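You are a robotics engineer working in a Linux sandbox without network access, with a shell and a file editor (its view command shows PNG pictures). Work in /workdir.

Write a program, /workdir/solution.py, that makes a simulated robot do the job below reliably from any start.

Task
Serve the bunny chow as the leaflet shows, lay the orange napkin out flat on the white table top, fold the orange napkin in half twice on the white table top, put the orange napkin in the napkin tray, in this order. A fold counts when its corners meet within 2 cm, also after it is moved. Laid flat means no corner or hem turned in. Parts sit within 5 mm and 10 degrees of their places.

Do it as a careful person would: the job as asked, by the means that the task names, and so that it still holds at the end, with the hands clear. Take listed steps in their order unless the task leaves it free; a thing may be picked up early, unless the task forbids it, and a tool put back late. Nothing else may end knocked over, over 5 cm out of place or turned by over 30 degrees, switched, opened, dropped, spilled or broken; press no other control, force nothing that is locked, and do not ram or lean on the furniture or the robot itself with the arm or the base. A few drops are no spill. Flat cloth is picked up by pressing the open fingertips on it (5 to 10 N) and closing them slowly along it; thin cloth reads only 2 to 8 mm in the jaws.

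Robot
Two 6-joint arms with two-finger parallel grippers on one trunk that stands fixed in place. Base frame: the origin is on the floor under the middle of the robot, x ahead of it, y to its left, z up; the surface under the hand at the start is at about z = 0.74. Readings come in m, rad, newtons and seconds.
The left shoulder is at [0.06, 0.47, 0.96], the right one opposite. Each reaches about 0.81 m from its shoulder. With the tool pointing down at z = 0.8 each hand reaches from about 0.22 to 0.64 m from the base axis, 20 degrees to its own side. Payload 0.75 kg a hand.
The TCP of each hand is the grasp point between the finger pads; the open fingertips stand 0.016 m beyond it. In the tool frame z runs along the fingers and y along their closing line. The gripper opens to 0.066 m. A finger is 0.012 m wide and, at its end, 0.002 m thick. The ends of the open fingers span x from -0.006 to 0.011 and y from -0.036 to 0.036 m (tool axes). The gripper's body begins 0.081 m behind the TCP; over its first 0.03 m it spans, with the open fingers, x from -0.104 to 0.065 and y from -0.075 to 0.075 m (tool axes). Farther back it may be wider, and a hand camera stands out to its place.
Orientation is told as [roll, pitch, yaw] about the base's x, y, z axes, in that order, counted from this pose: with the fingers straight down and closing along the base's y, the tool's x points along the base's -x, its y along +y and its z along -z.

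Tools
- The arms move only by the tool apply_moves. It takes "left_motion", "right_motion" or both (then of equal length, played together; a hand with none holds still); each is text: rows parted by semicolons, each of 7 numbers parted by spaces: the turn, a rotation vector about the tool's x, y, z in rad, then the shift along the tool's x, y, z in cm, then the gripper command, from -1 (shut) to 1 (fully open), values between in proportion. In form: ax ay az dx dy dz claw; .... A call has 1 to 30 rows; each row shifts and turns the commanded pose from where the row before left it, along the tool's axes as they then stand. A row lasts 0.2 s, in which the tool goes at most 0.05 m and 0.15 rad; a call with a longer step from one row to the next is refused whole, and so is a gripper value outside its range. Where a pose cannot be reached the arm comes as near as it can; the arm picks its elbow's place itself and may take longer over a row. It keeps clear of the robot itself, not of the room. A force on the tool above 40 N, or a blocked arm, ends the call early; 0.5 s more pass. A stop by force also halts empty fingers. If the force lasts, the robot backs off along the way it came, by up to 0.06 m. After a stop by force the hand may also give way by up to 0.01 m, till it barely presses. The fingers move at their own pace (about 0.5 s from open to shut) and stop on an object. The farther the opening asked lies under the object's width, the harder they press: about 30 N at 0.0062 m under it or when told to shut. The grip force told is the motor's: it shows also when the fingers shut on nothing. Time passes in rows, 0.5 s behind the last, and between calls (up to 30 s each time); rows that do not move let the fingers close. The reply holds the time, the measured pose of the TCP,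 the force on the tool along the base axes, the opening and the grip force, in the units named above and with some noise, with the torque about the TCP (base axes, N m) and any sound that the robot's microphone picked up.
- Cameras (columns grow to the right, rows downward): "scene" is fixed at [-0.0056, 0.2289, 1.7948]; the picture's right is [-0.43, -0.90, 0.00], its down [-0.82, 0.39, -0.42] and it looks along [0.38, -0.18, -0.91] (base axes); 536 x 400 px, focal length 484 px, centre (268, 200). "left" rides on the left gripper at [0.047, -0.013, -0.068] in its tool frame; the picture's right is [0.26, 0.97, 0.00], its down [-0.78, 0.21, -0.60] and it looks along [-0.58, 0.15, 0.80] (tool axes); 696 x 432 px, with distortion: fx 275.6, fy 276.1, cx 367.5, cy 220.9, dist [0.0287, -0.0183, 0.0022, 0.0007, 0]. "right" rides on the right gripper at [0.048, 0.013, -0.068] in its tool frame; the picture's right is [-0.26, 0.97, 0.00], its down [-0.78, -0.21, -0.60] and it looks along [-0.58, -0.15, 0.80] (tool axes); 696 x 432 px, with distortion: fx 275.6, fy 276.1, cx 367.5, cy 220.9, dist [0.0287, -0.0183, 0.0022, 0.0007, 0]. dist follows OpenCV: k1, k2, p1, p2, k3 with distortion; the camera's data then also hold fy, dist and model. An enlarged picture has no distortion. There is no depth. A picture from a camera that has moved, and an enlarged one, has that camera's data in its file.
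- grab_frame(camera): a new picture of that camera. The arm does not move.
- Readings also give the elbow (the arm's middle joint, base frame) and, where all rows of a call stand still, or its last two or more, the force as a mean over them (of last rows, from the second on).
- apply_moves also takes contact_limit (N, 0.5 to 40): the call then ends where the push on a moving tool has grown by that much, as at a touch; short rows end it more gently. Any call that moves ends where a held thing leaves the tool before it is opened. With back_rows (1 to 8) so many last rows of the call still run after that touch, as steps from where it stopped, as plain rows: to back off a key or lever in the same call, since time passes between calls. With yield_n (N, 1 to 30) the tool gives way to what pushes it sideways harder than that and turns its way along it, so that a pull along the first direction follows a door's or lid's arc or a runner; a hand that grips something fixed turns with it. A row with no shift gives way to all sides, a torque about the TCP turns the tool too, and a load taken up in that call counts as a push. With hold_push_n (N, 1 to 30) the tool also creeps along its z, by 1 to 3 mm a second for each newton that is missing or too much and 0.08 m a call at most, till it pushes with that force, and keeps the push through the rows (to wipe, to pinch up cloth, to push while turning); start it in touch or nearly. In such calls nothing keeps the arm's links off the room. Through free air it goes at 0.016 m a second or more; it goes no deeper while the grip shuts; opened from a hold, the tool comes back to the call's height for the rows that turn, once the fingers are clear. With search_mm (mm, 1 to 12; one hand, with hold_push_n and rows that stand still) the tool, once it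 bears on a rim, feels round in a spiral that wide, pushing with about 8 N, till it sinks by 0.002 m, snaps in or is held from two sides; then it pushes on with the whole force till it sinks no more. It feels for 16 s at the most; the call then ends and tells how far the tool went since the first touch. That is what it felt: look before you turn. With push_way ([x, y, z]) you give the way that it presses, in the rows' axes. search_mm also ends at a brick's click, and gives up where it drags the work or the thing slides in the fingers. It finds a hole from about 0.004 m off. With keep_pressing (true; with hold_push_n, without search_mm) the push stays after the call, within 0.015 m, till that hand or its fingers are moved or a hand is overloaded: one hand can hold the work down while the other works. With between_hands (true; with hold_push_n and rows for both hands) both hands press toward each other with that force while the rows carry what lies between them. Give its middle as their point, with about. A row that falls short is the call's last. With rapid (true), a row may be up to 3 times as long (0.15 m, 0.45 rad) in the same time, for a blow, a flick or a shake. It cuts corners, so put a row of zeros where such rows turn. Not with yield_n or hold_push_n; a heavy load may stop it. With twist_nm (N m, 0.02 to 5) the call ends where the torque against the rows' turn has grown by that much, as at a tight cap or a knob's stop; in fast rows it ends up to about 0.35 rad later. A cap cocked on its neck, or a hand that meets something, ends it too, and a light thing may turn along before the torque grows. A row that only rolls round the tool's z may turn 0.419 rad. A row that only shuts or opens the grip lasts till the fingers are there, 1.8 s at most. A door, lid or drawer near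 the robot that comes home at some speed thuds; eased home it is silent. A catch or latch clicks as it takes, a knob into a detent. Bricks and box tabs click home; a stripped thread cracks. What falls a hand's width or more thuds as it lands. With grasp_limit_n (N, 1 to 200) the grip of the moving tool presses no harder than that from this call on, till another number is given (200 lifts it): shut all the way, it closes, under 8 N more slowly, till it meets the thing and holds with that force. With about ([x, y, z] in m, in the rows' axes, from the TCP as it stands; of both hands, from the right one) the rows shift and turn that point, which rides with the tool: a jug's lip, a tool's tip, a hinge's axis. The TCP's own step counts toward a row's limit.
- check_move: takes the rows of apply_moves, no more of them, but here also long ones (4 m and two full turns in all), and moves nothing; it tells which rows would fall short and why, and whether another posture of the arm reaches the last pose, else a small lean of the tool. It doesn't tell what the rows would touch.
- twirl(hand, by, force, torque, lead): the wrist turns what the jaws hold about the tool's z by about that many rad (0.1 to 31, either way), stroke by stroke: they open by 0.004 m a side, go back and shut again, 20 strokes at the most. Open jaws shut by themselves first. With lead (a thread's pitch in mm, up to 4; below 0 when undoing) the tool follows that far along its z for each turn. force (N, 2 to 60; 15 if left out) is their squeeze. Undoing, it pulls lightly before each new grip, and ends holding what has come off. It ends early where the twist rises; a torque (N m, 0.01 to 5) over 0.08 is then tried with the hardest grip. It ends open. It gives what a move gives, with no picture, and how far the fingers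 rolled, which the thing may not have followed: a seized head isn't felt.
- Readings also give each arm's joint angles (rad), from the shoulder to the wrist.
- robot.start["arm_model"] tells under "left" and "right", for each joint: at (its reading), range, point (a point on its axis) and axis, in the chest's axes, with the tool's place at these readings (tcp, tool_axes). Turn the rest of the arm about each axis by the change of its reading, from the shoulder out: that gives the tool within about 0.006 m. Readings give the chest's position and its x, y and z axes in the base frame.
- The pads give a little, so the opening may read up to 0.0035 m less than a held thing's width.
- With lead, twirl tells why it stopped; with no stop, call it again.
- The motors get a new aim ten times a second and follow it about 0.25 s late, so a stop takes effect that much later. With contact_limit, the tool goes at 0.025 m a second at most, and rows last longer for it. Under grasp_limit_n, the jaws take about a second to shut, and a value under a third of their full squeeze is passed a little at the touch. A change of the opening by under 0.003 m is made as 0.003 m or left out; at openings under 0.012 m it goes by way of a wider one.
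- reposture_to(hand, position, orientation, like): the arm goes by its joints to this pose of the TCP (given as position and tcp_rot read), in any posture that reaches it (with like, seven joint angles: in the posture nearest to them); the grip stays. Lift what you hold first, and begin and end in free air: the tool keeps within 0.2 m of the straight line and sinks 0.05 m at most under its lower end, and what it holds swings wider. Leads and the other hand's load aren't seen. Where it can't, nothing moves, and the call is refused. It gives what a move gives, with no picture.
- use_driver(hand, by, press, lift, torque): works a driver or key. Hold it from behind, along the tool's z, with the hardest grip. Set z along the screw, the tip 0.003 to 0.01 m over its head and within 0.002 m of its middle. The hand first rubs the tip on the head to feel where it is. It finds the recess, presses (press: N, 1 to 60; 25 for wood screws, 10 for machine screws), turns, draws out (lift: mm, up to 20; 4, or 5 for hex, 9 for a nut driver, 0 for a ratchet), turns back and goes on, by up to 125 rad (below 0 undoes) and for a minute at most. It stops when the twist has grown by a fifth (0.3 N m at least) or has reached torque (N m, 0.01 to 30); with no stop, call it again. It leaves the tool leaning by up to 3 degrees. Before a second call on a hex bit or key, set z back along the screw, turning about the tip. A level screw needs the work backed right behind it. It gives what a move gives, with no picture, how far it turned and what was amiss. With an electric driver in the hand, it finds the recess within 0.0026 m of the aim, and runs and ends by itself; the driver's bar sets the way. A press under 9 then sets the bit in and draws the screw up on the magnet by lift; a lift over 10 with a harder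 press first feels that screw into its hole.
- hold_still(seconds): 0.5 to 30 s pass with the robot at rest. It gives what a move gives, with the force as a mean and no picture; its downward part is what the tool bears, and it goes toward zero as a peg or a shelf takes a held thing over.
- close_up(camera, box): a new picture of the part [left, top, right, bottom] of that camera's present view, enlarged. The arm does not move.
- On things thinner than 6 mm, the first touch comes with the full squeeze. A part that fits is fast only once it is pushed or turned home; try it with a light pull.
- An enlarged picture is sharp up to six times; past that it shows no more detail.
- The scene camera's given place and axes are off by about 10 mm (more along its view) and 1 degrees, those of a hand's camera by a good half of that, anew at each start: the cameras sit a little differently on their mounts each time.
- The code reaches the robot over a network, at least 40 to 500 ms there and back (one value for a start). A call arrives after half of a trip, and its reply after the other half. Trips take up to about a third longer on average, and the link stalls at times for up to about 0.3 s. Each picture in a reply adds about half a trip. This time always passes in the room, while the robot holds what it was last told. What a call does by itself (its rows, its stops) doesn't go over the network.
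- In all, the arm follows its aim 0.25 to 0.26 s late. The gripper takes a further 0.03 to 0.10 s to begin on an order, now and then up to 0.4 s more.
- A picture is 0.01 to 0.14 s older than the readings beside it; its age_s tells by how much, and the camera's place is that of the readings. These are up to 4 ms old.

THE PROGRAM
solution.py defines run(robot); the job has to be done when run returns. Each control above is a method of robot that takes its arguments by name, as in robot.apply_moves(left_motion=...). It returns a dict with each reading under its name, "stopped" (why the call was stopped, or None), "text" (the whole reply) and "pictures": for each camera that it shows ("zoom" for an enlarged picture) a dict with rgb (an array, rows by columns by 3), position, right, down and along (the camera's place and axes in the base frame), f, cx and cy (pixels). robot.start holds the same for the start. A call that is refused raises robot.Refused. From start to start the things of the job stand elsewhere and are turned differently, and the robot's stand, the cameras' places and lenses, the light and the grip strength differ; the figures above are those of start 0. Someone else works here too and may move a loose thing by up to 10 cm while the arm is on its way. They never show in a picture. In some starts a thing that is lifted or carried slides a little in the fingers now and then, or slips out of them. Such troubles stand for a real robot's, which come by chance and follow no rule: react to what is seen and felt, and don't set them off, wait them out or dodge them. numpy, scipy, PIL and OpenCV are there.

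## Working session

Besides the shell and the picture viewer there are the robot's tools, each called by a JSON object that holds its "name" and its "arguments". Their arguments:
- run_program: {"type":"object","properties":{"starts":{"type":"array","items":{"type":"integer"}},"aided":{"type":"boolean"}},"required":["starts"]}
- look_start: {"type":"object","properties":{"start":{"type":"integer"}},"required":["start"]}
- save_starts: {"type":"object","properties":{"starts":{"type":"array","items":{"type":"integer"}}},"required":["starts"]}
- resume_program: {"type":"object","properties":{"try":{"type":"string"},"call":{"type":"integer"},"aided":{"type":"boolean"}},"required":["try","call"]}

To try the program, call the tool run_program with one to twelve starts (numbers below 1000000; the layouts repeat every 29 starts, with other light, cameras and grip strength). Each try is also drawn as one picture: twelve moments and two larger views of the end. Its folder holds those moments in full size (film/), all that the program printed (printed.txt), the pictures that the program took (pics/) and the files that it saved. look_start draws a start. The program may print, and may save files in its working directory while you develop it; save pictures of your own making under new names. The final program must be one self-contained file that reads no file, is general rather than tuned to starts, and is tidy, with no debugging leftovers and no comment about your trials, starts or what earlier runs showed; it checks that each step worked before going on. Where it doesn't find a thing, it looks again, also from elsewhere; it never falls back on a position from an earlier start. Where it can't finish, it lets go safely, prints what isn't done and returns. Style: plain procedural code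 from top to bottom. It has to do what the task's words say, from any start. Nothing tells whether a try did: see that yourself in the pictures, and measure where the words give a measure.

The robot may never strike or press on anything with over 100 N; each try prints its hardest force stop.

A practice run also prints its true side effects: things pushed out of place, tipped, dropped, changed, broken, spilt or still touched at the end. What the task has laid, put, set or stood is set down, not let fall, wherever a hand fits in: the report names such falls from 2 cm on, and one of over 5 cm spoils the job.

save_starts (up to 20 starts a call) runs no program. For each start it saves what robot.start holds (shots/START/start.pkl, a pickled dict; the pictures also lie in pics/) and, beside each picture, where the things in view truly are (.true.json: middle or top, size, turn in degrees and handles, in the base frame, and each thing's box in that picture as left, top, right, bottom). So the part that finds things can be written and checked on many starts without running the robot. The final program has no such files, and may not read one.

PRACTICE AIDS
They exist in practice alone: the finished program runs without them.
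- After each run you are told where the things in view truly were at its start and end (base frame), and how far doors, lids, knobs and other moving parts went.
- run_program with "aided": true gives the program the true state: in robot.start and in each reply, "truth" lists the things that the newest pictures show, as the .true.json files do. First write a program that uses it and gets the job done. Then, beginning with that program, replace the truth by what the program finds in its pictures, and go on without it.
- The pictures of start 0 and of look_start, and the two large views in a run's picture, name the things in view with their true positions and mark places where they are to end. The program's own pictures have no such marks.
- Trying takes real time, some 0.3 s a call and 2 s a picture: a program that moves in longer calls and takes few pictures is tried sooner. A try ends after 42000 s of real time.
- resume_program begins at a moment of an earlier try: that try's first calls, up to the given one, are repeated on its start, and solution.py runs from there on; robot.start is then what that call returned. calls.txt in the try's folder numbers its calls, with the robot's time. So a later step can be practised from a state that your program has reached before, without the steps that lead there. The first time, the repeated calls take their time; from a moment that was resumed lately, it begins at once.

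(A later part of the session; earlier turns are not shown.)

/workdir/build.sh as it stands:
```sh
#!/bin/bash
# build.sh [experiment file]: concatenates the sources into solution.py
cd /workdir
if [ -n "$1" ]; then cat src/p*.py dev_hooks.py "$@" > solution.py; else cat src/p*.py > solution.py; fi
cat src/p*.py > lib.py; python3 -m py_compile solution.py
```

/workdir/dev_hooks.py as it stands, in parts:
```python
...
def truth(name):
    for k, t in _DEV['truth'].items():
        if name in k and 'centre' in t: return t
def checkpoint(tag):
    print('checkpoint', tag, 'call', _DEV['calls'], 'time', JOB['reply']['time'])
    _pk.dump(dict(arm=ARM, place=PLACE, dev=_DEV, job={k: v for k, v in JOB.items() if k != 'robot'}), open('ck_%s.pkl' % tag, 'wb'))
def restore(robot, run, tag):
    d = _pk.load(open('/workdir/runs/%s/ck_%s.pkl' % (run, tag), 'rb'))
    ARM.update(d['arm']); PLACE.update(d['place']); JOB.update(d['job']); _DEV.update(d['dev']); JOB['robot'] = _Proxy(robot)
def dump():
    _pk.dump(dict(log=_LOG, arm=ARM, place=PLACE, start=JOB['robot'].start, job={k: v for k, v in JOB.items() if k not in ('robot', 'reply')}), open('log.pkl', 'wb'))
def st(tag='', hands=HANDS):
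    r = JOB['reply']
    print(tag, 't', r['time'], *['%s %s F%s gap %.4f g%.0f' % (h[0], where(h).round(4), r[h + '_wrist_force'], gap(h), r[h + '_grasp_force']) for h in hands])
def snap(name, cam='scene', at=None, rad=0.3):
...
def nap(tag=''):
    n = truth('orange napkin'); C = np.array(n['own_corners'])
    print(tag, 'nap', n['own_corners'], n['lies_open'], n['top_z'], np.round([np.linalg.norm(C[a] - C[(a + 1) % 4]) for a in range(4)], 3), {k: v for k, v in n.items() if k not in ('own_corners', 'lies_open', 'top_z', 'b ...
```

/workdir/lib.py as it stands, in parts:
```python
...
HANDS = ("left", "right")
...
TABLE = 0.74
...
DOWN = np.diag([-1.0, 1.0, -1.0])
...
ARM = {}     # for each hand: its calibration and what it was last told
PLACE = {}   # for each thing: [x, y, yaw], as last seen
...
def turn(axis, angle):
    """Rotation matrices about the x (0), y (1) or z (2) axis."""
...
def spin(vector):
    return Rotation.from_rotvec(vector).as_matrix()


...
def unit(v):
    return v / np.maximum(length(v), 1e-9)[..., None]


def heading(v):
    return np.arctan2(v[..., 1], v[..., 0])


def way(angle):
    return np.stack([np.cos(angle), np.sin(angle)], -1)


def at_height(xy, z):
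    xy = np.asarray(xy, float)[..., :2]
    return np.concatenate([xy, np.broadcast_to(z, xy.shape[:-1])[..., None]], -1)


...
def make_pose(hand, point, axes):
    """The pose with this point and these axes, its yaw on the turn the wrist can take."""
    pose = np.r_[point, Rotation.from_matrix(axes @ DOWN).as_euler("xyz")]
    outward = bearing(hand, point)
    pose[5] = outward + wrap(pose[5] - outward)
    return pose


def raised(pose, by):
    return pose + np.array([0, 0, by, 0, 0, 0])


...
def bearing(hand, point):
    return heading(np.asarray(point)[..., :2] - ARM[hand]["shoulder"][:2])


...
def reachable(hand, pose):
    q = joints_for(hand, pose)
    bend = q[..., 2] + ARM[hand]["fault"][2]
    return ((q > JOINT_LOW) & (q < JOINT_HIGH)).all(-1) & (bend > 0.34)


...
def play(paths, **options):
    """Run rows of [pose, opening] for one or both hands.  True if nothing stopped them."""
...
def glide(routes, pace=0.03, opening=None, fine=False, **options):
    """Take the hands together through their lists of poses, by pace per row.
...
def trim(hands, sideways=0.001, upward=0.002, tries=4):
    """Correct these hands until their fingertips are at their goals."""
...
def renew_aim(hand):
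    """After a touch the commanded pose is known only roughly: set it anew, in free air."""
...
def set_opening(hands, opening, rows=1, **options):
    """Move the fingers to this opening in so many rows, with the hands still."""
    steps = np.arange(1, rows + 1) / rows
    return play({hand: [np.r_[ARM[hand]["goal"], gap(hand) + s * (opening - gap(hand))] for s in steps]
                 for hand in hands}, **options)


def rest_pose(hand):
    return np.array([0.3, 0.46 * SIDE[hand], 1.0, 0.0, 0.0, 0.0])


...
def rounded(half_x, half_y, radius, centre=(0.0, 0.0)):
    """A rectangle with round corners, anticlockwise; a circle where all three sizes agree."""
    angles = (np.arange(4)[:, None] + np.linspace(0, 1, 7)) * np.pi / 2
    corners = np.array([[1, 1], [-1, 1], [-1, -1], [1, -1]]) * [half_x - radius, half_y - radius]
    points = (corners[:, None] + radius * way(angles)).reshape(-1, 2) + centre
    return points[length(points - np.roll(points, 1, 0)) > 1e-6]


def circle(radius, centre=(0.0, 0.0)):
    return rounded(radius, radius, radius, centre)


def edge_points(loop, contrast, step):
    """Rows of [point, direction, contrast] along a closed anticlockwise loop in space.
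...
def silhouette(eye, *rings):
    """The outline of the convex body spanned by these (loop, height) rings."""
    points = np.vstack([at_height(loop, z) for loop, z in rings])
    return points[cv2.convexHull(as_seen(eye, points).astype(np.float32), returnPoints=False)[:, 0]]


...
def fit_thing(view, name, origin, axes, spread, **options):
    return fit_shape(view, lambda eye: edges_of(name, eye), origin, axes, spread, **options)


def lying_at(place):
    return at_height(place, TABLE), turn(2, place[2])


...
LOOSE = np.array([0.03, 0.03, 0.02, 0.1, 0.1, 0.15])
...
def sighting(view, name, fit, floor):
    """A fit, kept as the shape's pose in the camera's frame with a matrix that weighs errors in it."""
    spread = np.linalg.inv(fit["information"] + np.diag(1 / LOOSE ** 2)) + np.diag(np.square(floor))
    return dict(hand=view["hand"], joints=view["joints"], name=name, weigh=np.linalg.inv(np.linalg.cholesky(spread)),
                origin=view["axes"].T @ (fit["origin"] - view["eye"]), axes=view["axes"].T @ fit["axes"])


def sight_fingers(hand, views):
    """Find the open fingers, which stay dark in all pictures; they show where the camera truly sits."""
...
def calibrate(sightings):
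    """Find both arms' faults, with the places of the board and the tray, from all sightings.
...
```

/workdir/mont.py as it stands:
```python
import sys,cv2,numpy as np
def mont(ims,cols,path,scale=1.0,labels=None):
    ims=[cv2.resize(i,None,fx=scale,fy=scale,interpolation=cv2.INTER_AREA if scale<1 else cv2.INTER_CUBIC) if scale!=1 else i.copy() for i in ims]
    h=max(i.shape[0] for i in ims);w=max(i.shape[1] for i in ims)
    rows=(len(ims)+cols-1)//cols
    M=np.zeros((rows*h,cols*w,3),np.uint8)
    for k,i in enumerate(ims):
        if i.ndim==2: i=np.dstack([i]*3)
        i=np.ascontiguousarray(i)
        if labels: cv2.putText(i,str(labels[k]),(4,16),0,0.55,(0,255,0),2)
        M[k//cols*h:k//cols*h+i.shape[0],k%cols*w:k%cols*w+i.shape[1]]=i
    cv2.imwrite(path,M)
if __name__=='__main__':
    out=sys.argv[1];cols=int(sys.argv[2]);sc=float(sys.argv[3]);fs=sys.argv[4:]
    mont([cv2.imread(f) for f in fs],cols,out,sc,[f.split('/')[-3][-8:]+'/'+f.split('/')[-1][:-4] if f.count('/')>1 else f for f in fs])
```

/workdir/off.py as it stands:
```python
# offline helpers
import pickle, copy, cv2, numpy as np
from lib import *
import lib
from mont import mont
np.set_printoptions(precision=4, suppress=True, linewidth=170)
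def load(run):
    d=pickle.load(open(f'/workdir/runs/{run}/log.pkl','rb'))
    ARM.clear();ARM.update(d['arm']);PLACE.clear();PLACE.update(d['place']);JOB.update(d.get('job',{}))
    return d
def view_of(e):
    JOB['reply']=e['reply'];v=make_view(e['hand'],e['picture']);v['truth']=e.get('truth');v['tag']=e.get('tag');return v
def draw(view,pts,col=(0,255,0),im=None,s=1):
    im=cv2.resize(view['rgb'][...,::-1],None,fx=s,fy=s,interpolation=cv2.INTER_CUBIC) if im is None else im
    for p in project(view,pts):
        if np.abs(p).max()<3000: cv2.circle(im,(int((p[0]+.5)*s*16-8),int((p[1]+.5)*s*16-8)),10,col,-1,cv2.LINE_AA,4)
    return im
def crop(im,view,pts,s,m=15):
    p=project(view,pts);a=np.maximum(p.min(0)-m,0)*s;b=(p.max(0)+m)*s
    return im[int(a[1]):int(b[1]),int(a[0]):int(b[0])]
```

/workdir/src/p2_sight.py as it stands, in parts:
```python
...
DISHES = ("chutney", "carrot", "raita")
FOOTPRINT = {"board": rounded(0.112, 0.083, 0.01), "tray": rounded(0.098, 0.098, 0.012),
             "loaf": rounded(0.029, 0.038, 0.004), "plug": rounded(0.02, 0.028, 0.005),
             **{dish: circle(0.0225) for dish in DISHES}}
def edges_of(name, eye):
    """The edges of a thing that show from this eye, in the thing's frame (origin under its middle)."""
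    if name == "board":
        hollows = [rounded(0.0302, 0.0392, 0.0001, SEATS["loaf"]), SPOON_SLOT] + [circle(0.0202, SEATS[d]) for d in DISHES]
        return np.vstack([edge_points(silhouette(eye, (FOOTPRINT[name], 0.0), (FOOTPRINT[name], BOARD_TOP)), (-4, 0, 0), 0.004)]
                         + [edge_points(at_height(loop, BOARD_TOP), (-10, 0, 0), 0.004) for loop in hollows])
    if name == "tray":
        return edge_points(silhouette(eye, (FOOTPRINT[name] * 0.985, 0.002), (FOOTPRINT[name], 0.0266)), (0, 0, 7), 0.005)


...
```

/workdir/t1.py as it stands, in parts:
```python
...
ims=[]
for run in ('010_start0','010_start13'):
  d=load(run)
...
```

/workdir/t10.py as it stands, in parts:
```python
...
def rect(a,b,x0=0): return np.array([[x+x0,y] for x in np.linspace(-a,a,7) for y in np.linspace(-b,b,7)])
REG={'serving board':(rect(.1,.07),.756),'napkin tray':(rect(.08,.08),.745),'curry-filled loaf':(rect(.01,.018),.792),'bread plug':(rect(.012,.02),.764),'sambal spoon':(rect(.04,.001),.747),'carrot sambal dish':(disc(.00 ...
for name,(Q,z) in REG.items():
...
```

View /workdir/v/a.png

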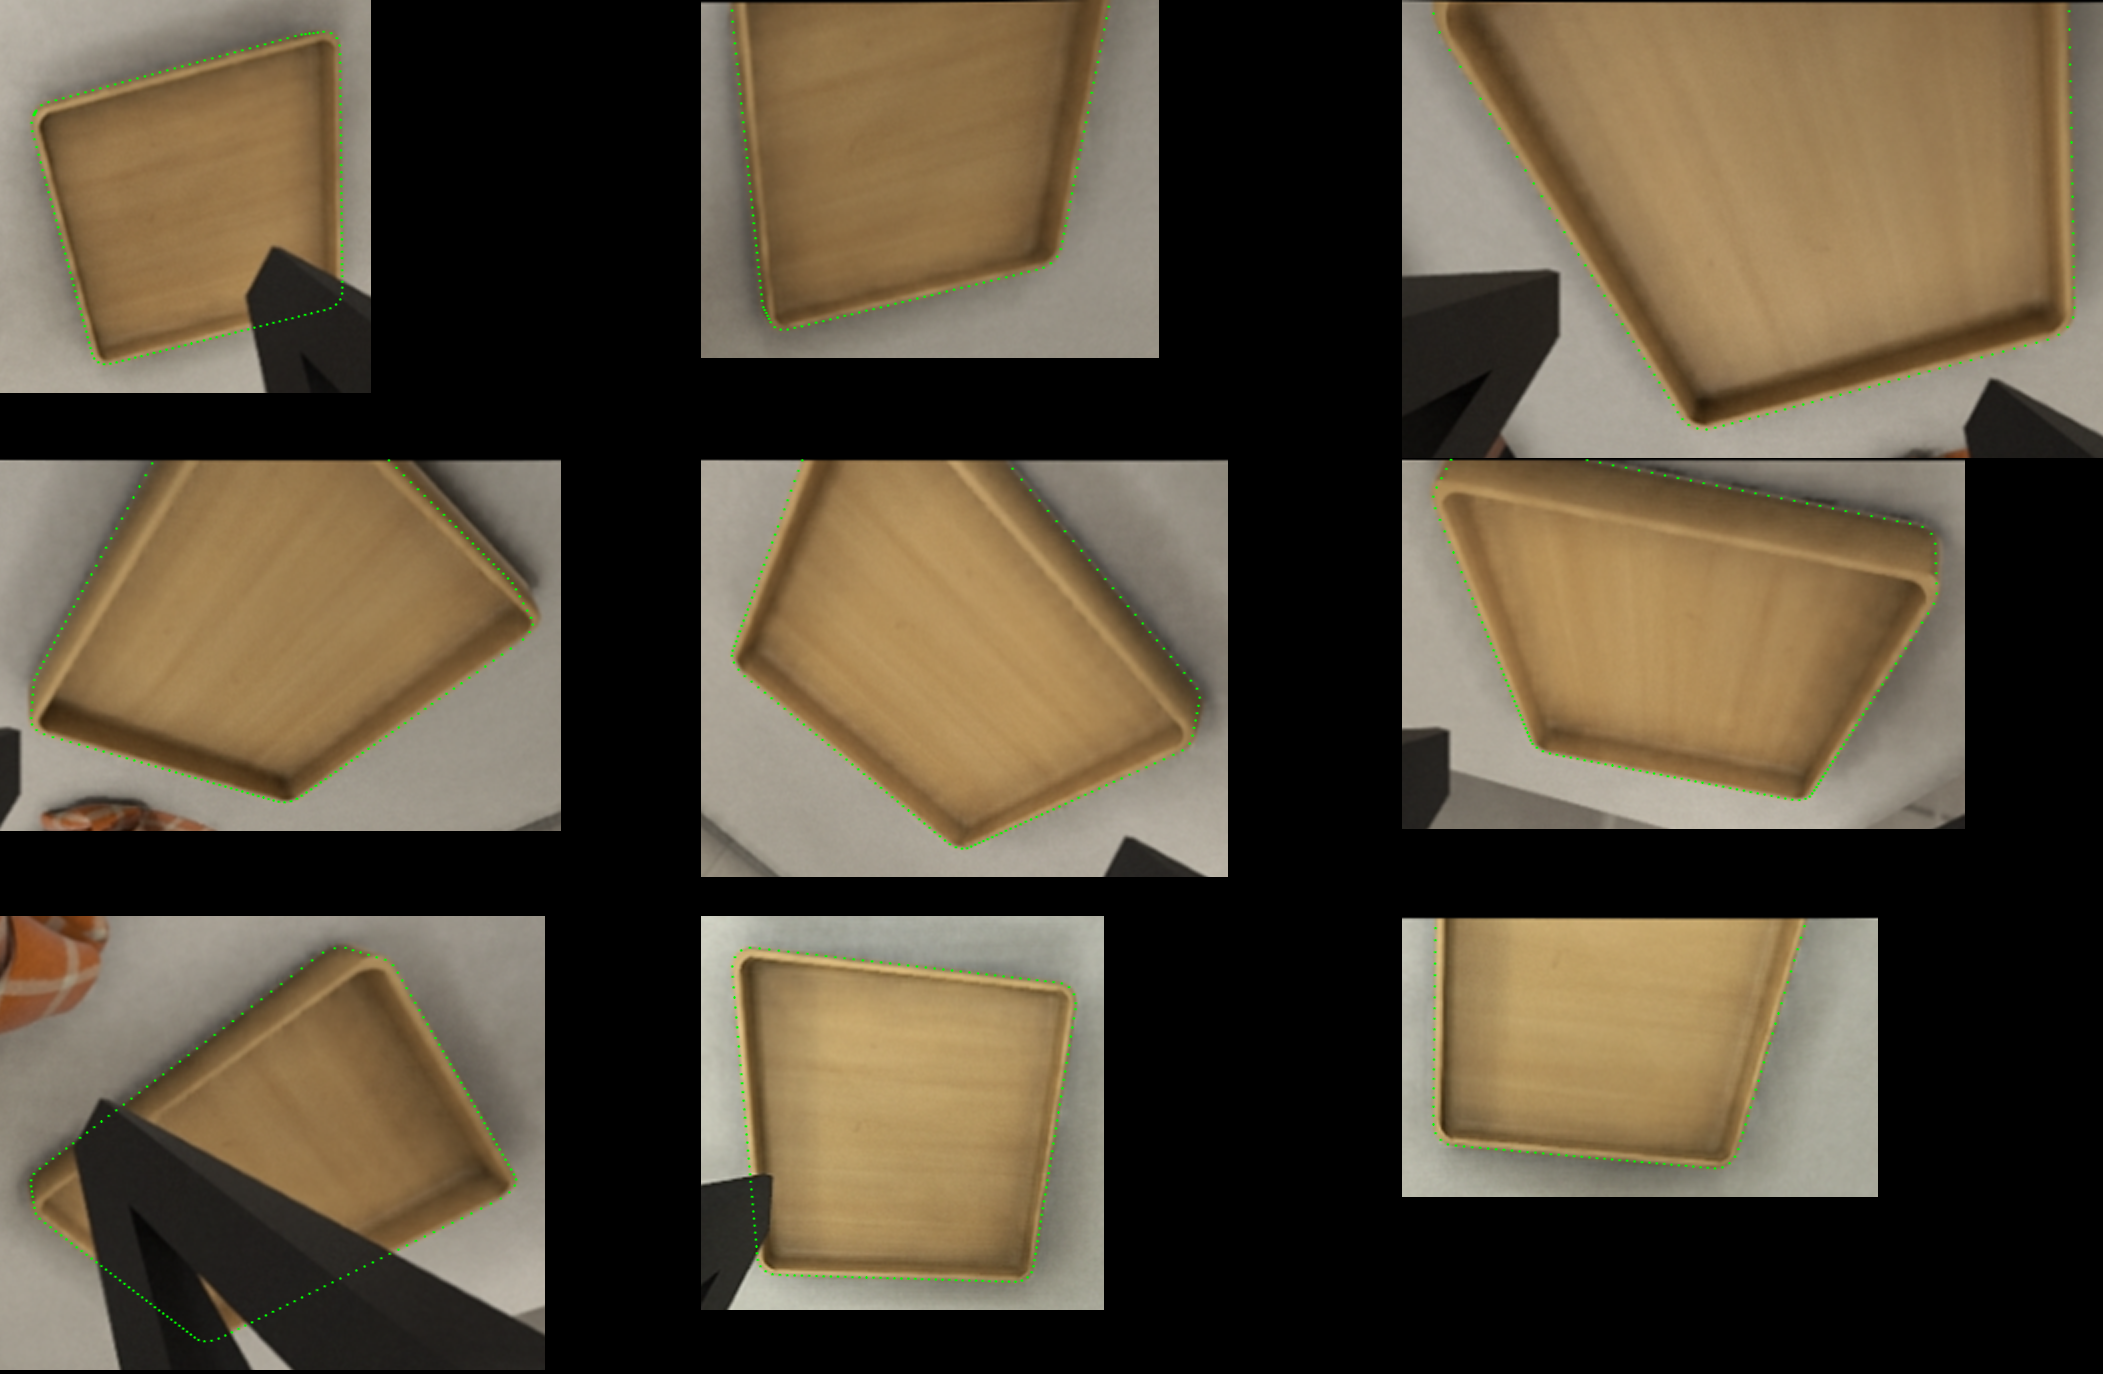

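```bash
cd /workdir && cat > t2.py <<'E'
from off import *
import sys
D={r:load(r) for r in ('010_start0','010_start13','010_start4')}
def recal(run,hs,ht,hb,verbose=False):
    d=load(run)
    def eo(name,eye,_e=E0):
        if name!='tray':return _e(name,eye)
        return edge_points(silhouette(eye,(rounded(hb,hb,.012),0.001),(rounded(hs,hs,.012),ht)),(0,0,7),0.005)
    lib.edges_of=eo
    V=[view_of(e) for e in d['log']]
    S=[sight_fingers(h,[v for v in V[:6] if v['hand']==h]) for h in HANDS]
    for v in V:
        for n in('board','tray'):
            f=fit_thing(v,n,*lying_at(PLACE[n]),LOOSE,reaches=(12,6,3,2,2))
            if f['met']>80 and f['share']>.55: S.append(sighting(v,n,f,[0.0003]*3+[0.002]*3))
    r=calibrate(S)
    f=ARM['left']['fault'];tr=d['log'][-1]['truth']
    print(run,hs,ht,hb,len(S),'cost',round(float((np.minimum(r,10)**2).sum())),np.degrees(f[:6]).round(1),(f[6:9]*1e3).round(1),'tray err',((PLACE['tray'][:2]-tr['napkin tray']['centre'][:2])*1e3).round(1),((PLACE['board'][:2]-tr['serving board']['centre'][:2])*1e3).round(1))
    if verbose:print(r.round(1))
E0=lib.edges_of
for run in D:
    for p in ((.098,.0266,.0965),(.1025,.028,.1025),(.1025,.026,.1015),(.1035,.028,.1025),(.1025,.028,.1)):
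        recal(run,*p)
E
python3 t2.py
```

```text
010_start0 0.098 0.0266 0.0965 25 cost 910 [0.  0.1 0.3 2.3 2.3 0.1] [ 1.5  1.1 -4.2] tray err [-11.1   3.1] [-0.   4.6]
010_start0 0.1025 0.028 0.1025 25 cost 557 [ 0.   1.2 -0.4  2.6  2.1  0.2] [1.  1.2 5.2] tray err [-6.8  7.5] [1.6 4. ]
010_start0 0.1025 0.026 0.1015 25 cost 277 [ 0.   0.9 -0.1  2.5  2.1  0.2] [1.1 1.1 2.9] tray err [-7.7  6.7] [1.2 4.1]
010_start0 0.1035 0.028 0.1025 24 cost 629 [-0.   1.4 -0.4  2.6  2.1  0.2] [0.9 1.2 7.1] tray err [-6.4  7.8] [1.7 3.9]
010_start0 0.1025 0.028 0.1 24 cost 330 [-0.   1.2 -0.2  2.6  2.   0.2] [1.  1.2 5.5] tray err [-7.6  6.5] [1.5 3.9]
010_start13 0.098 0.0266 0.0965 25 cost 1106 [-0.2 -2.   0.8  2.4  3.5 -3.8] [  0.6  -3.1 -17.8] tray err [-12.3   0.4] [-5.8  4.9]
010_start13 0.1025 0.028 0.1025 25 cost 726 [-0.6  0.1  0.2  3.1  2.2 -3.6] [-0.8 -0.2  2. ] tray err [-6.8  3.5] [-3.8  2.3]
010_start13 0.1025 0.026 0.1015 25 cost 503 [-0.5 -0.2  0.3  3.   2.3 -3.6] [-0.7 -0.5 -1.1] tray err [-7.5  2.7] [-4.1  2.4]
010_start13 0.1035 0.028 0.1025 25 cost 862 [-0.5  0.3  0.3  3.1  1.9 -3.5] [-0.8  0.1  6. ] tray err [-5.8  3.5] [-3.6  1.9]
010_start13 0.1025 0.028 0.1 25 cost 640 [-0.6 -0.1  0.4  3.   2.3 -3.6] [-0.6 -0.4  1.4] tray err [-8.2  3.1] [-4.4  2.8]
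010_start4 0.098 0.0266 0.0965 24 cost 912 [-1.5 -1.3  0.2  4.2 -0.  -4.9] [ -2.   -2.7 -13.1] tray err [-4.9 -2.1] [-0.4 -0.3]
010_start4 0.1025 0.028 0.1025 24 cost 383 [-1.4  0.6 -0.2  4.4 -1.  -4.7] [-2.6 -2.8  3.8] tray err [ 3.3 -0.1] [ 1.9 -0.9]
010_start4 0.1025 0.026 0.1015 24 cost 192 [-1.4  0.2 -0.   4.3 -0.8 -4.7] [-2.6 -3.2  0.1] tray err [ 1.8 -0.6] [ 1.6 -0.9]
010_start4 0.1035 0.028 0.1025 24 cost 449 [-1.4  0.9 -0.2  4.4 -1.2 -4.7] [-2.6 -2.8  7.6] tray err [3.8 0.3] [ 2.  -0.9]
010_start4 0.1025 0.028 0.1 24 cost 172 [-1.5  0.4 -0.1  4.4 -0.9 -4.8] [-2.4 -2.9  3.4] tray err [ 1.2 -0.4] [ 1.3 -0.6]
```

```bash
cd /workdir && sed -i 's/for p in ((.098.*/for p in ((.1025,.026,.100),(.1025,.024,.1),(.102,.026,.0995),(.1025,.026,.098)):/; s/recal(run,\*p)/recal(run,*p,verbose=p==(.1025,.026,.100))/' t2.py && python3 t2.py
```

```text
010_start0 0.1025 0.026 0.1 25 cost 209 [-0.   0.9 -0.1  2.5  2.   0.1] [1.1 1.2 3.3] tray err [-7.9  6. ] [1.2 4. ]
[1.9 2.4 1.6 2.  1.1 1.  3.  1.7 3.1 1.6 5.  1.5 1.4 3.3 1.1 6.  3.4 0.5 0.7 3.2 4.6 4.5 4.2 2.3 1.7]
010_start0 0.1025 0.024 0.1 25 cost 179 [0.  0.7 0.1 2.5 2.  0.1] [1.1 1.1 1.3] tray err [-8.2  5.3] [1. 4.]
010_start0 0.102 0.026 0.0995 25 cost 188 [-0.   0.8 -0.   2.5  2.1  0.1] [1.1 1.2 2.2] tray err [-8.3  5.6] [1.1 4.1]
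010_start0 0.1025 0.026 0.098 25 cost 219 [-0.   0.8  0.   2.5  2.1  0.1] [1.2 1.2 3.4] tray err [-8.9  5.6] [0.9 4.3]
010_start13 0.1025 0.026 0.1 25 cost 513 [-0.5 -0.3  0.4  2.9  2.4 -3.6] [-0.5 -0.6 -1.7] tray err [-8.5  2.7] [-4.5  2.8]
[ 1.6  2.4  1.8  1.1  2.6  0.8  1.8  2.5  3.7  2.3  7.2  4.2  2.8  5.1  2.6  2.8  5.3  4.2  2.3  7.7  5.1 31.5 34.5  2.   2.7]
010_start13 0.1025 0.024 0.1 25 cost 463 [-0.5 -0.6  0.5  2.8  2.5 -3.7] [-0.4 -1.  -4.9] tray err [-8.9  2.1] [-4.6  2.9]
010_start13 0.102 0.026 0.0995 25 cost 498 [-0.5 -0.5  0.4  2.9  2.6 -3.7] [-0.4 -0.8 -4. ] tray err [-9.1  2.4] [-4.7  3. ]
010_start13 0.1025 0.026 0.098 25 cost 601 [-0.5 -0.5  0.6  2.9  2.4 -3.7] [-0.4 -0.8 -2. ] tray err [-9.1  2.6] [-4.8  3.1]
010_start4 0.1025 0.026 0.1 24 cost 175 [-1.4  0.1 -0.   4.3 -0.8 -4.8] [-2.5 -3.1  0.1] tray err [ 0.8 -0.9] [ 1.3 -0.8]
[2.8 1.9 1.7 1.9 4.1 0.9 2.7 2.  2.6 4.2 3.6 3.3 2.3 1.6 2.3 2.8 2.2 3.  3.9 2.8 3.4 1.4 1.2 2.6]
010_start4 0.1025 0.024 0.1 24 cost 256 [-1.4 -0.2  0.1  4.3 -0.7 -4.8] [-2.5 -3.3 -3.3] tray err [ 0.3 -1.4] [ 1.2 -1. ]
010_start4 0.102 0.026 0.0995 24 cost 212 [-1.4 -0.1  0.   4.3 -0.7 -4.8] [-2.4 -3.  -1.6] tray err [ 0.2 -1.2] [ 1.1 -0.8]
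010_start4 0.1025 0.026 0.098 24 cost 308 [-1.5  0.   0.   4.3 -0.7 -4.9] [-2.4 -2.9  0.2] tray err [-0.3 -1.3] [ 0.9 -0.7]
```

```bash
cd /workdir && python3 - <<'E'
import re
s=open('src/p2_sight.py').read()
s=s.replace('"tray": rounded(0.098, 0.098, 0.012)','"tray": rounded(0.1025, 0.1025, 0.012)').replace('(FOOTPRINT[name] * 0.985, 0.002), (FOOTPRINT[name], 0.0266)','(FOOTPRINT[name] * 0.976, 0.001), (FOOTPRINT[name], 0.026)')
open('src/p2_sight.py','w').write(s)
E
./build.sh; cat > t2.py <<'E'
from off import *
for run in ('010_start0','010_start13','010_start4'):
    d=load(run)
    V=[view_of(e) for e in d['log']]
    S=[sight_fingers(h,[v for v in V[:6] if v['hand']==h]) for h in HANDS]
    for v in V:
        for n in('board','tray'):
            f=fit_thing(v,n,*lying_at(PLACE[n]),LOOSE,reaches=(12,6,3,2,2))
            if f['met']>80 and f['share']>.55: S.append(sighting(v,n,f,[0.0003]*3+[0.002]*3))
    r=calibrate(S);S=[s for s,e in zip(S,r) if e<10];r=calibrate(S);print(r.round(1))
    c=pickle.load(open(f'runs/{run}/ck_survey.pkl','rb'))
    for h in HANDS: c['arm'][h]['fault']=ARM[h]['fault'];c['arm'][h]['goal']=ARM[h]['goal'];f=ARM[h]['fault'];print(np.degrees(f[:6]).round(1),(f[6:12]*1e3).round(1))
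    c['place']=dict(PLACE);pickle.dump(c,open(f'runs/{run}/ck_survey.pkl','wb'))
    print(PLACE,d['log'][-1]['truth']['napkin tray']['centre'],d['log'][-1]['truth']['serving board']['centre'])
E
python3 t2.py
cat > ex_cloth.py <<'E'
def tilted(hand, point, yaw, lean):
    out = bearing(hand, point)
    axes = spin(np.r_[way(out - np.pi / 2), 0] * lean) @ turn(2, yaw) @ DOWN
    return make_pose(hand, point, axes)
def pinch(hand, pose, opening, force=7, rows=8):
    glide({hand: [raised(pose, .07)]}, opening=opening)
    renew_aim(hand)
    glide({hand: [raised(pose, .012)]}, pace=.015); trim([hand]); st('above', [hand])
    g = ARM[hand]['goal']
    play({hand: [np.r_[g, opening]] * 8}, hold_push_n=force); st('touch', [hand])
    g = ARM[hand]['goal']
    play({hand: [np.r_[g, opening * max(0, 1 - k / rows)] for k in range(1, rows + 3)]}, hold_push_n=force); st('pinched', [hand])
E
cat > e3.py <<'E'
def run(robot):
    restore(robot,'010_start13','survey')
    try:
        C=nap();c=C[3];m=np.array(truth('orange napkin')['centre'])
        d=unit(m[:2]-c[:2]);print(d)
        p=make_pose('left',at_height(c[:2]+d*.035,TABLE),turn(2,heading(d))@DOWN)
        glide({'left':[raised(p,.2),raised(p,.07)]});snap('above','left')
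        pinch('left',p,.04);snap('pinched','left');snap('s',at=m);nap()
        g=ARM['left']['goal']
        glide({'left':raised(g,.05)},pace=.01);st('lift',['left']);snap('lift','left');snap('s',at=m);nap()
        glide({'left':raised(g,.2)},pace=.02);st('lift',['left']);snap('lift','left');snap('s',at=m);nap()
        checkpoint('a')
    finally: dump()
E
./build.sh ex_cloth.py e3.py
```

```text
[1.9 2.4 1.6 2.  1.1 1.  3.  1.7 3.  1.6 5.  1.5 1.4 3.4 1.1 6.  3.4 0.5 0.7 3.1 4.6 4.5 4.2 2.3 1.7]
[-0.   0.9 -0.1  2.5  2.   0.1] [ 1.1  1.2  3.3 -5.9  4.9  7.9]
[ 0.4  0.1 -0.3  1.1 -1.5  5.1] [-1.1 -1.2  0.  -0.4 -3.   1. ]
{'board': array([ 0.2932, -0.204 ,  4.6796]), 'tray': array([0.3812, 0.434 , 0.2251])} [0.389, 0.428, 0.754] [0.292, -0.208, 0.748]
[1.9 2.5 2.2 1.1 2.3 0.8 1.8 2.7 3.3 2.3 7.6 4.3 2.9 4.  2.5 2.5 5.4 4.2 2.3 4.3 2.7 1.7 2.4]
[-0.6 -0.1  0.3  3.   2.4 -3.6] [-0.7 -0.2 -1.3  4.9 -1.9  3.7]
[ 0.4 -0.  -0.1  0.8  0.8  2.4] [ 0.7  0.1  0.9 -4.6 -3.9  3.6]
{'board': array([ 0.3148, -0.2166,  4.763 ]), 'tray': array([0.3226, 0.3063, 1.5397])} [0.331, 0.303, 0.754] [0.319, -0.219, 0.748]
[2.7 1.9 1.7 1.9 4.1 0.9 2.7 2.  2.6 4.1 3.6 3.3 2.3 1.6 2.3 2.8 2.3 3.  3.9 2.8 3.4 1.4 1.2 2.7]
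[-1.4  0.1 -0.   4.3 -0.8 -4.8] [-2.5 -3.1  0.   2.   3.7 -1.9]
[ 0.6  0.1  0.4 -2.6  0.1  0.8] [ 2.5  3.1  2.   6.4 -1.6 -1.1]
{'board': array([ 0.3073, -0.2258,  4.7118]), 'tray': array([0.4498, 0.3461, 0.2992])} [0.449, 0.347, 0.754] [0.306, -0.225, 0.748]
```

{"name": "resume_program", "arguments": {"try": "010_start13", "call": 42, "aided": true}}

```text
start 13: the program ran to its end; ended at 105 s after 16 calls; force stops 0; side effects: bc napkin is still touched; picture: runs/011_start13/film.png
truly, at the start (base frame, m): serving board middle [0.319, -0.219, 0.748], turned -88.0 degrees; curry-filled loaf middle [0.512, -0.316, 0.77], turned -111.0 degrees; bread plug middle [0.318, -0.527, 0.752], turned -5.0 degrees; sambal spoon middle [0.523, -0.102, 0.746], turned -70.0 degrees; carrot sambal dish middle [0.562, -0.445, 0.756], turned 80.0 degrees; chutney dish middle [0.366, -0.397, 0.756], turned -163.0 degrees; raita dish middle [0.291, -0.387, 0.756], turned 123.0 degrees; orange napkin middle [0.392, 0.056, 0.756], its own corners [[0.351, 0.074, 0.74], [0.337, 0.007, 0.755], [0.47, -0.067, 0.741], [0.454, 0.163, 0.743]], 35% lying open; white table top top [0.506, -0.01, 0.74], turned -90.0 degrees; tray top [0.331, 0.303, 0.745], turned -92.0 degrees; napkin tray middle [0.331, 0.303, 0.754], turned -92.0 degrees; leaflet middle [0.692, -0.094, 0.873], turned -95.0 degrees
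truly, at the end (base frame, m): serving board middle [0.319, -0.219, 0.748], turned -88.0 degrees; curry-filled loaf middle [0.512, -0.316, 0.77], turned -111.0 degrees; bread plug middle [0.318, -0.527, 0.752], turned -5.0 degrees; sambal spoon middle [0.523, -0.102, 0.746], turned -70.0 degrees; carrot sambal dish middle [0.562, -0.445, 0.756], turned 80.0 degrees; chutney dish middle [0.366, -0.397, 0.756], turned -163.0 degrees; raita dish middle [0.291, -0.387, 0.756], turned 123.0 degrees; orange napkin middle [0.401, 0.081, 0.783], its own corners [[0.351, 0.075, 0.741], [0.336, 0.008, 0.752], [0.528, 0.003, 0.741], [0.449, 0.151, 0.931]], 33% lying open; white table top top [0.506, -0.01, 0.74], turned -90.0 degrees; tray top [0.331, 0.303, 0.745], turned -92.0 degrees; napkin tray middle [0.331, 0.303, 0.754], turned -92.0 degrees; leaflet middle [0.692, -0.094, 0.873], turned -95.0 degrees
 nap [[0.351, 0.074, 0.74], [0.337, 0.007, 0.755], [0.47, -0.067, 0.741], [0.454, 0.163, 0.743]] 0.35 0.8 [0.07  0.153 0.231 0.136] {}
[-0.5014 -0.8652]
above t 89.2 l [ 0.437   0.1319  0.752   0.0045  0.0029 -2.097 ] F[-1.1, 1.7, 2.3] gap 0.0400 g0
touch t 91.5 l [ 0.4375  0.131   0.7405  0.0075  0.0021 -2.0959] F[-4.9, 4.3, 11.7] gap 0.0403 g1
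pinched t 99.9 l [ 0.4393  0.1288  0.7405  0.0116  0.0021 -2.0966] F[3.0, -2.3, 11.1] gap 0.0026 g10
 nap [[0.351, 0.074, 0.74], [0.337, 0.008, 0.755], [0.47, -0.067, 0.741], [0.45, 0.148, 0.759]] 0.35 0.796 [0.069 0.153 0.217 0.125] {}
lift t 102.0 l [ 0.4309  0.1359  0.7672 -0.037   0.0114 -2.1006] F[1.7, -1.3, -8.1] gap 0.0020 g7
 nap [[0.351, 0.074, 0.74], [0.337, 0.008, 0.755], [0.469, -0.067, 0.741], [0.444, 0.155, 0.783]] 0.37 0.789 [0.069 0.152 0.227 0.131] {}
lift t 104.6 l [ 0.4354  0.1326  0.9159 -0.0401  0.0132 -2.0975] F[2.7, -3.3, -5.4] gap 0.0020 g8
 nap [[0.351, 0.075, 0.741], [0.336, 0.008, 0.752], [0.528, 0.003, 0.741], [0.449, 0.151, 0.931]] 0.33 0.931 [0.07  0.192 0.253 0.227] {}
checkpoint a call 58 time 104.6
```

```bash
cd /workdir && cat > m.sh <<'E'
#!/bin/bash
# m.sh cols scale [glob]: montage of the snaps of the newest run
cd /workdir; r=$(ls -d runs/* | tail -1); rm -f v/a.png; python3 - "$1" "$2" $r/${3:-x*}.png <<'P'
import sys,cv2
from mont import mont
fs=sys.argv[3:]
mont([cv2.resize(i,(640,int(640*i.shape[0]/i.shape[1]))) for i in map(cv2.imread,fs)],int(sys.argv[1]),'v/a.png',float(sys.argv[2]),[f.split('/')[-1][:-4] for f in fs])
P
E
chmod +x m.sh; ./m.sh 4 0.7; cat runs/011_start13/calls.txt | tail -18
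```

```text
41 78.8 s grab_frame
42 79.0 s close_up
43 85.0 s apply_moves
44 85.1 s grab_frame
45 86.2 s apply_moves
46 87.7 s apply_moves
47 88.5 s apply_moves
48 89.2 s apply_moves
49 91.5 s apply_moves
50 99.9 s apply_moves
51 100.0 s grab_frame
52 100.2 s close_up
53 102.0 s apply_moves
54 102.1 s grab_frame
55 102.3 s close_up
56 104.6 s apply_moves
57 104.7 s grab_frame
58 104.9 s close_up
```

View /workdir/v/a.png

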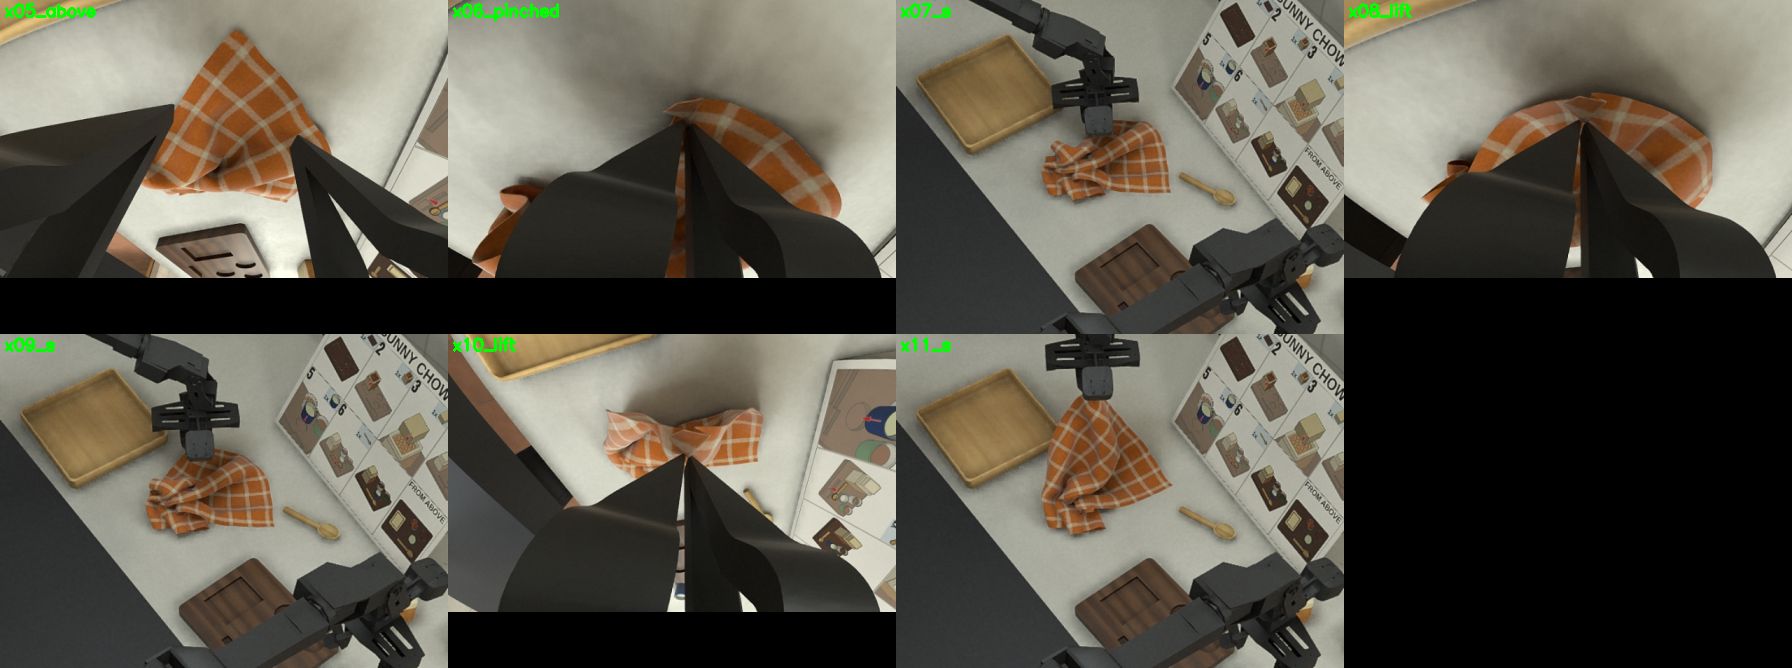

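```bash
cd /workdir && cat > e3.py <<'E'
def run(robot):
    restore(robot,'011_start13','a')
    try:
        m=np.array([.42,.08,.8])
        renew_aim('left');st('renew',['left']);print(ARM['left']['goal'])
        g=ARM['left']['goal'].copy();g[3:5]=0
        p=g.copy();p[:3]=[.40,.13,1.12];print(reachable('left',p))
        for z in (1.12,1.1,1.08,1.06):
            for lean in (0,.3,.6,.9):
                q=tilted('left',[.42,.08,z],g[5],lean);print(z,lean,reachable('left',q),end=';')
        p=tilted('left',[.42,.08,1.14],g[5],.6)
        glide({'left':p,'right':np.array([.38,-.2,1.0,1.0,0,0])},pace=.02);st('lift');snap('lift','right');snap('s',at=m+[0,0,.1]);nap()
        checkpoint('b')
        q=tilted('left',[.6,.25,.765],g[5],.2);print(reachable('left',q))
        p2=p.copy();p2[:3]=[.37,.0,1.11];print(reachable('left',p2))
        glide({'left':p2},pace=.02)
        for k in (1,2,3):
            glide({'left':p2+(q-p2)*k/3},pace=.02);snap('s',at=m);nap()
        set_opening(['left'],.05,3);glide({'left':[raised(q,.1),rest_pose('left')]});snap('s',at=m);nap()
    finally: dump()
E
./build.sh ex_cloth.py e3.py
```

```text
(no output)
```

{"name": "resume_program", "arguments": {"try": "011_start13", "call": 58, "aided": true}}

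```text
start 13: the program ran to its end; ended at 127 s after 14 calls; force stops 0; side effects: none; picture: runs/012_start13/film.png
truly, at the start (base frame, m): serving board middle [0.319, -0.219, 0.748], turned -88.0 degrees; curry-filled loaf middle [0.512, -0.316, 0.77], turned -111.0 degrees; bread plug middle [0.318, -0.527, 0.752], turned -5.0 degrees; sambal spoon middle [0.523, -0.102, 0.746], turned -70.0 degrees; carrot sambal dish middle [0.562, -0.445, 0.756], turned 80.0 degrees; chutney dish middle [0.366, -0.397, 0.756], turned -163.0 degrees; raita dish middle [0.291, -0.387, 0.756], turned 123.0 degrees; orange napkin middle [0.392, 0.056, 0.756], its own corners [[0.351, 0.074, 0.74], [0.337, 0.007, 0.755], [0.47, -0.067, 0.741], [0.454, 0.163, 0.743]], 35% lying open; white table top top [0.506, -0.01, 0.74], turned -90.0 degrees; tray top [0.331, 0.303, 0.745], turned -92.0 degrees; napkin tray middle [0.331, 0.303, 0.754], turned -92.0 degrees; leaflet middle [0.692, -0.094, 0.873], turned -95.0 degrees
truly, at the end (base frame, m): serving board middle [0.319, -0.219, 0.748], turned -88.0 degrees; curry-filled loaf middle [0.512, -0.316, 0.77], turned -111.0 degrees; bread plug middle [0.318, -0.527, 0.752], turned -5.0 degrees; sambal spoon middle [0.523, -0.102, 0.746], turned -70.0 degrees; carrot sambal dish middle [0.562, -0.445, 0.756], turned 80.0 degrees; chutney dish middle [0.366, -0.397, 0.756], turned -163.0 degrees; raita dish middle [0.291, -0.387, 0.756], turned 123.0 degrees; orange napkin middle [0.507, 0.129, 0.755], its own corners [[0.467, 0.081, 0.741], [0.424, -0.026, 0.741], [0.468, 0.16, 0.741], [0.626, 0.273, 0.756]], 33% lying open; white table top top [0.506, -0.01, 0.74], turned -90.0 degrees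; tray top [0.331, 0.303, 0.745], turned -92.0 degrees; napkin tray middle [0.331, 0.303, 0.754], turned -92.0 degrees; leaflet middle [0.692, -0.094, 0.873], turned -95.0 degrees
renew t 105.8 l [ 0.4363  0.1315  0.9202 -0.0343  0.0109 -2.0968] F[0.8, 0.0, -5.1] gap 0.0020 g8
[ 0.4393  0.1288  0.9405  0.0116  0.0021 -2.0966]
False
1.12 0 False;1.12 0.3 True;1.12 0.6 True;1.12 0.9 True;1.1 0 False;1.1 0.3 True;1.1 0.6 True;1.1 0.9 True;1.08 0 False;1.08 0.3 True;1.08 0.6 True;1.08 0.9 True;1.06 0 False;1.06 0.3 True;1.06 0.6 True;1.06 0.9 True;lift t 109.2 l [ 0.4233  0.0786  1.1157  0.527  -0.1508 -2.1375] F[2.9, -1.7, -2.9] gap 0.0020 g8 r [ 0.3771 -0.2034  1.0002  0.9884  0.0041  0.0027] F[-8.0, -3.8, -0.1] gap 0.0660 g0
 nap [[0.44, 0.091, 0.852], [0.448, 0.011, 0.741], [0.388, 0.13, 0.864], [0.437, 0.1, 1.123]] 0.15 1.125 [0.137 0.181 0.265 0.271] {}
checkpoint b call 62 time 109.2
True
True
 nap [[0.455, 0.043, 0.741], [0.399, -0.073, 0.741], [0.429, 0.111, 0.741], [0.46, 0.106, 1.0]] 0.2 1.0 [0.129 0.186 0.261 0.267] {}
 nap [[0.43, 0.037, 0.741], [0.397, -0.071, 0.741], [0.441, 0.118, 0.741], [0.529, 0.191, 0.882]] 0.27 0.883 [0.113 0.194 0.182 0.231] {}
 nap [[0.467, 0.08, 0.741], [0.424, -0.026, 0.741], [0.467, 0.16, 0.741], [0.609, 0.273, 0.771]] 0.33 0.792 [0.114 0.191 0.184 0.241] {}
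 nap [[0.467, 0.081, 0.741], [0.424, -0.026, 0.741], [0.468, 0.16, 0.741], [0.626, 0.273, 0.756]] 0.33 0.791 [0.115 0.191 0.195 0.25 ] {}
```

```bash
cd /workdir && ./m.sh 3 0.8
```

```text
(no output)
```

View /workdir/v/a.png

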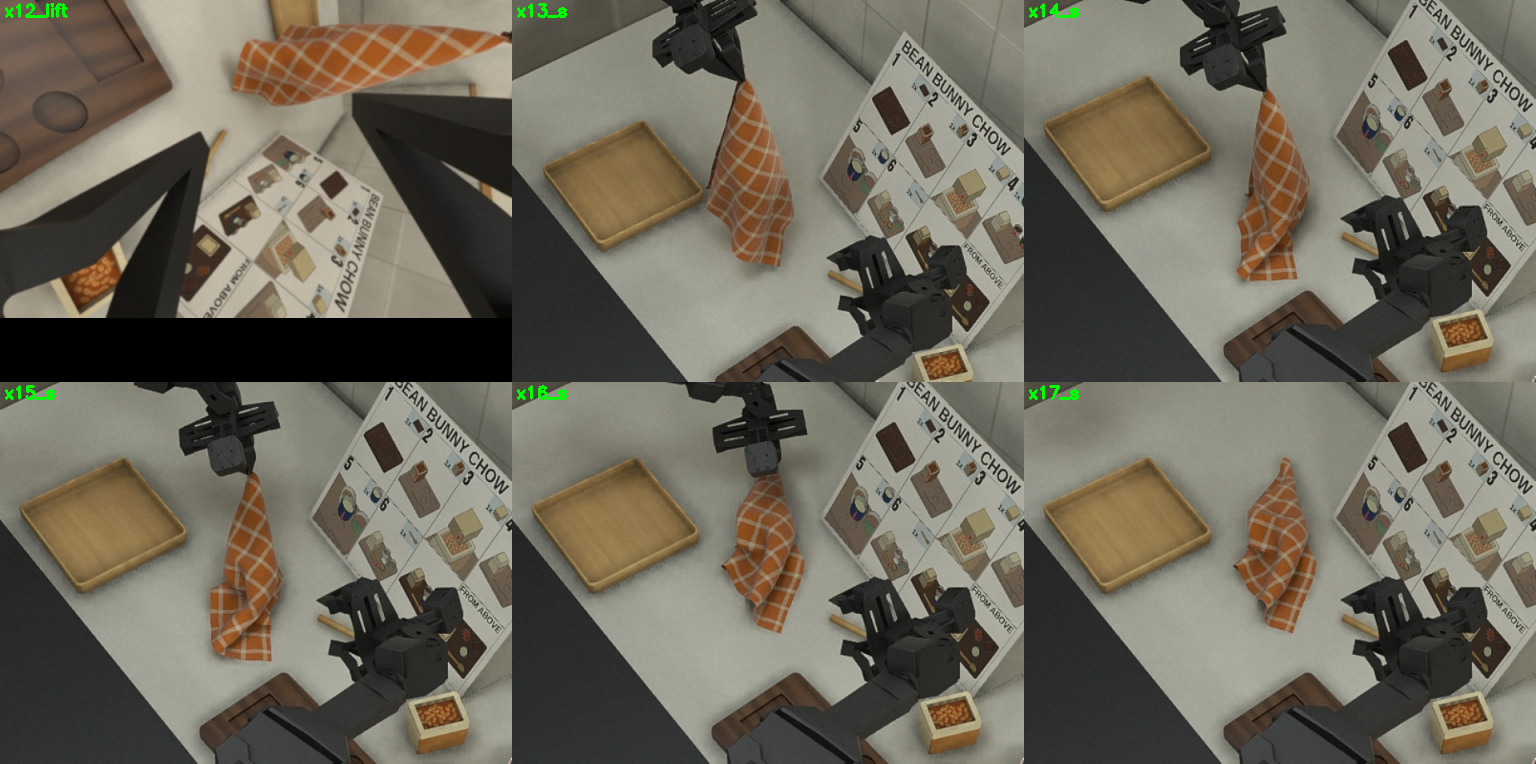

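```bash
cd /workdir && cat > lay.py <<'E'
import json,glob,numpy as np
def layout(s):
    d={}
    for f in glob.glob(f'/workdir/shots/{s}/pics/*.true.json'):
        for t in json.load(open(f))['things']: d[t['name']]=t
    return d
E
cat > t3.py <<'E'
from off import *
from lay import layout
ims=[]
def box(c,h,yaw): return rounded(h[0],h[1],.002)@turn(2,yaw)[:2,:2].T+c[:2]
K=400
def px(p): p=np.atleast_2d(p);return np.c_[(0.72-p[:,1])*K,(0.88-p[:,0])*K].astype(np.int32)
for s in range(29):
    d=layout(s);im=np.full((int(.78*K),int(1.35*K),3),255,np.uint8)
    if 'white table top' in d: t=d['white table top'];cv2.polylines(im,[px(box(np.array(t['top']),np.array(t['size'])/2,np.radians(t['yaw'])))],True,(128,128,128),1)
    for n,t in d.items():
        if 'centre' in t and 'size' in t: cv2.polylines(im,[px(box(np.array(t['centre']),np.array(t['size'])/2,np.radians(t['yaw'])))],True,(0,0,0),2 if n in('serving board','napkin tray','leaflet') else 1)
    n=d['orange napkin'];c=np.array(n['own_corners'])
    cv2.polylines(im,[px(c)],True,(0,128,255),2)
    cv2.polylines(im,[px(box(np.array(n['centre']),(.14,.14),0))],True,(0,200,0),1)
    for r in(.595,.73): cv2.circle(im,tuple(map(int,px([.06,-.47])[0])),int(r*K),(0,0,255),1);cv2.circle(im,tuple(map(int,px([.06,.47])[0])),int(r*K),(255,0,0),1)
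    ims.append(im)
    print(s,[k for k in('napkin tray','leaflet','white table top') if k not in d],d.get('white table top',{}).get('top'))
mont(ims[:15],3,'v/a.png',1,list(range(15)));mont(ims[15:],3,'v/b.png',1,list(range(15,29)))
E
python3 t3.py | tr '\n' ';'
```

```text
0 ['white table top'] None;1 [] [0.556, 0.04, 0.74];2 [] [0.506, 0.04, 0.74];3 [] [0.456, 0.04, 0.74];4 [] [0.506, -0.01, 0.74];5 ['leaflet'] [0.556, -0.06, 0.74];6 ['napkin tray', 'leaflet'] [0.606, 0.09, 0.74];7 [] [0.506, 0.14, 0.74];8 [] [0.506, 0.04, 0.74];9 [] [0.456, -0.06, 0.74];10 ['napkin tray', 'leaflet'] [0.556, 0.09, 0.74];11 [] [0.556, 0.04, 0.74];12 [] [0.556, -0.06, 0.74];13 [] [0.506, -0.01, 0.74];14 ['napkin tray', 'leaflet'] [0.556, 0.04, 0.74];15 [] [0.456, 0.09, 0.74];16 [] [0.506, 0.14, 0.74];17 [] [0.556, 0.09, 0.74];18 ['leaflet'] [0.506, 0.09, 0.74];19 ['napkin tray'] [0.556, 0.04, 0.74];20 [] [0.506, 0.04, 0.74];21 ['leaflet'] [0.506, -0.01, 0.74];22 [] [0.506, -0.06, 0.74];23 [] [0.506, 0.04, 0.74];24 [] [0.506, -0.06, 0.74];25 [] [0.506, 0.04, 0.74];26 [] [0.506, 0.04, 0.74];27 [] [0.456, -0.01, 0.74];28 ['napkin tray'] [0.456, -0.01, 0.74];
```

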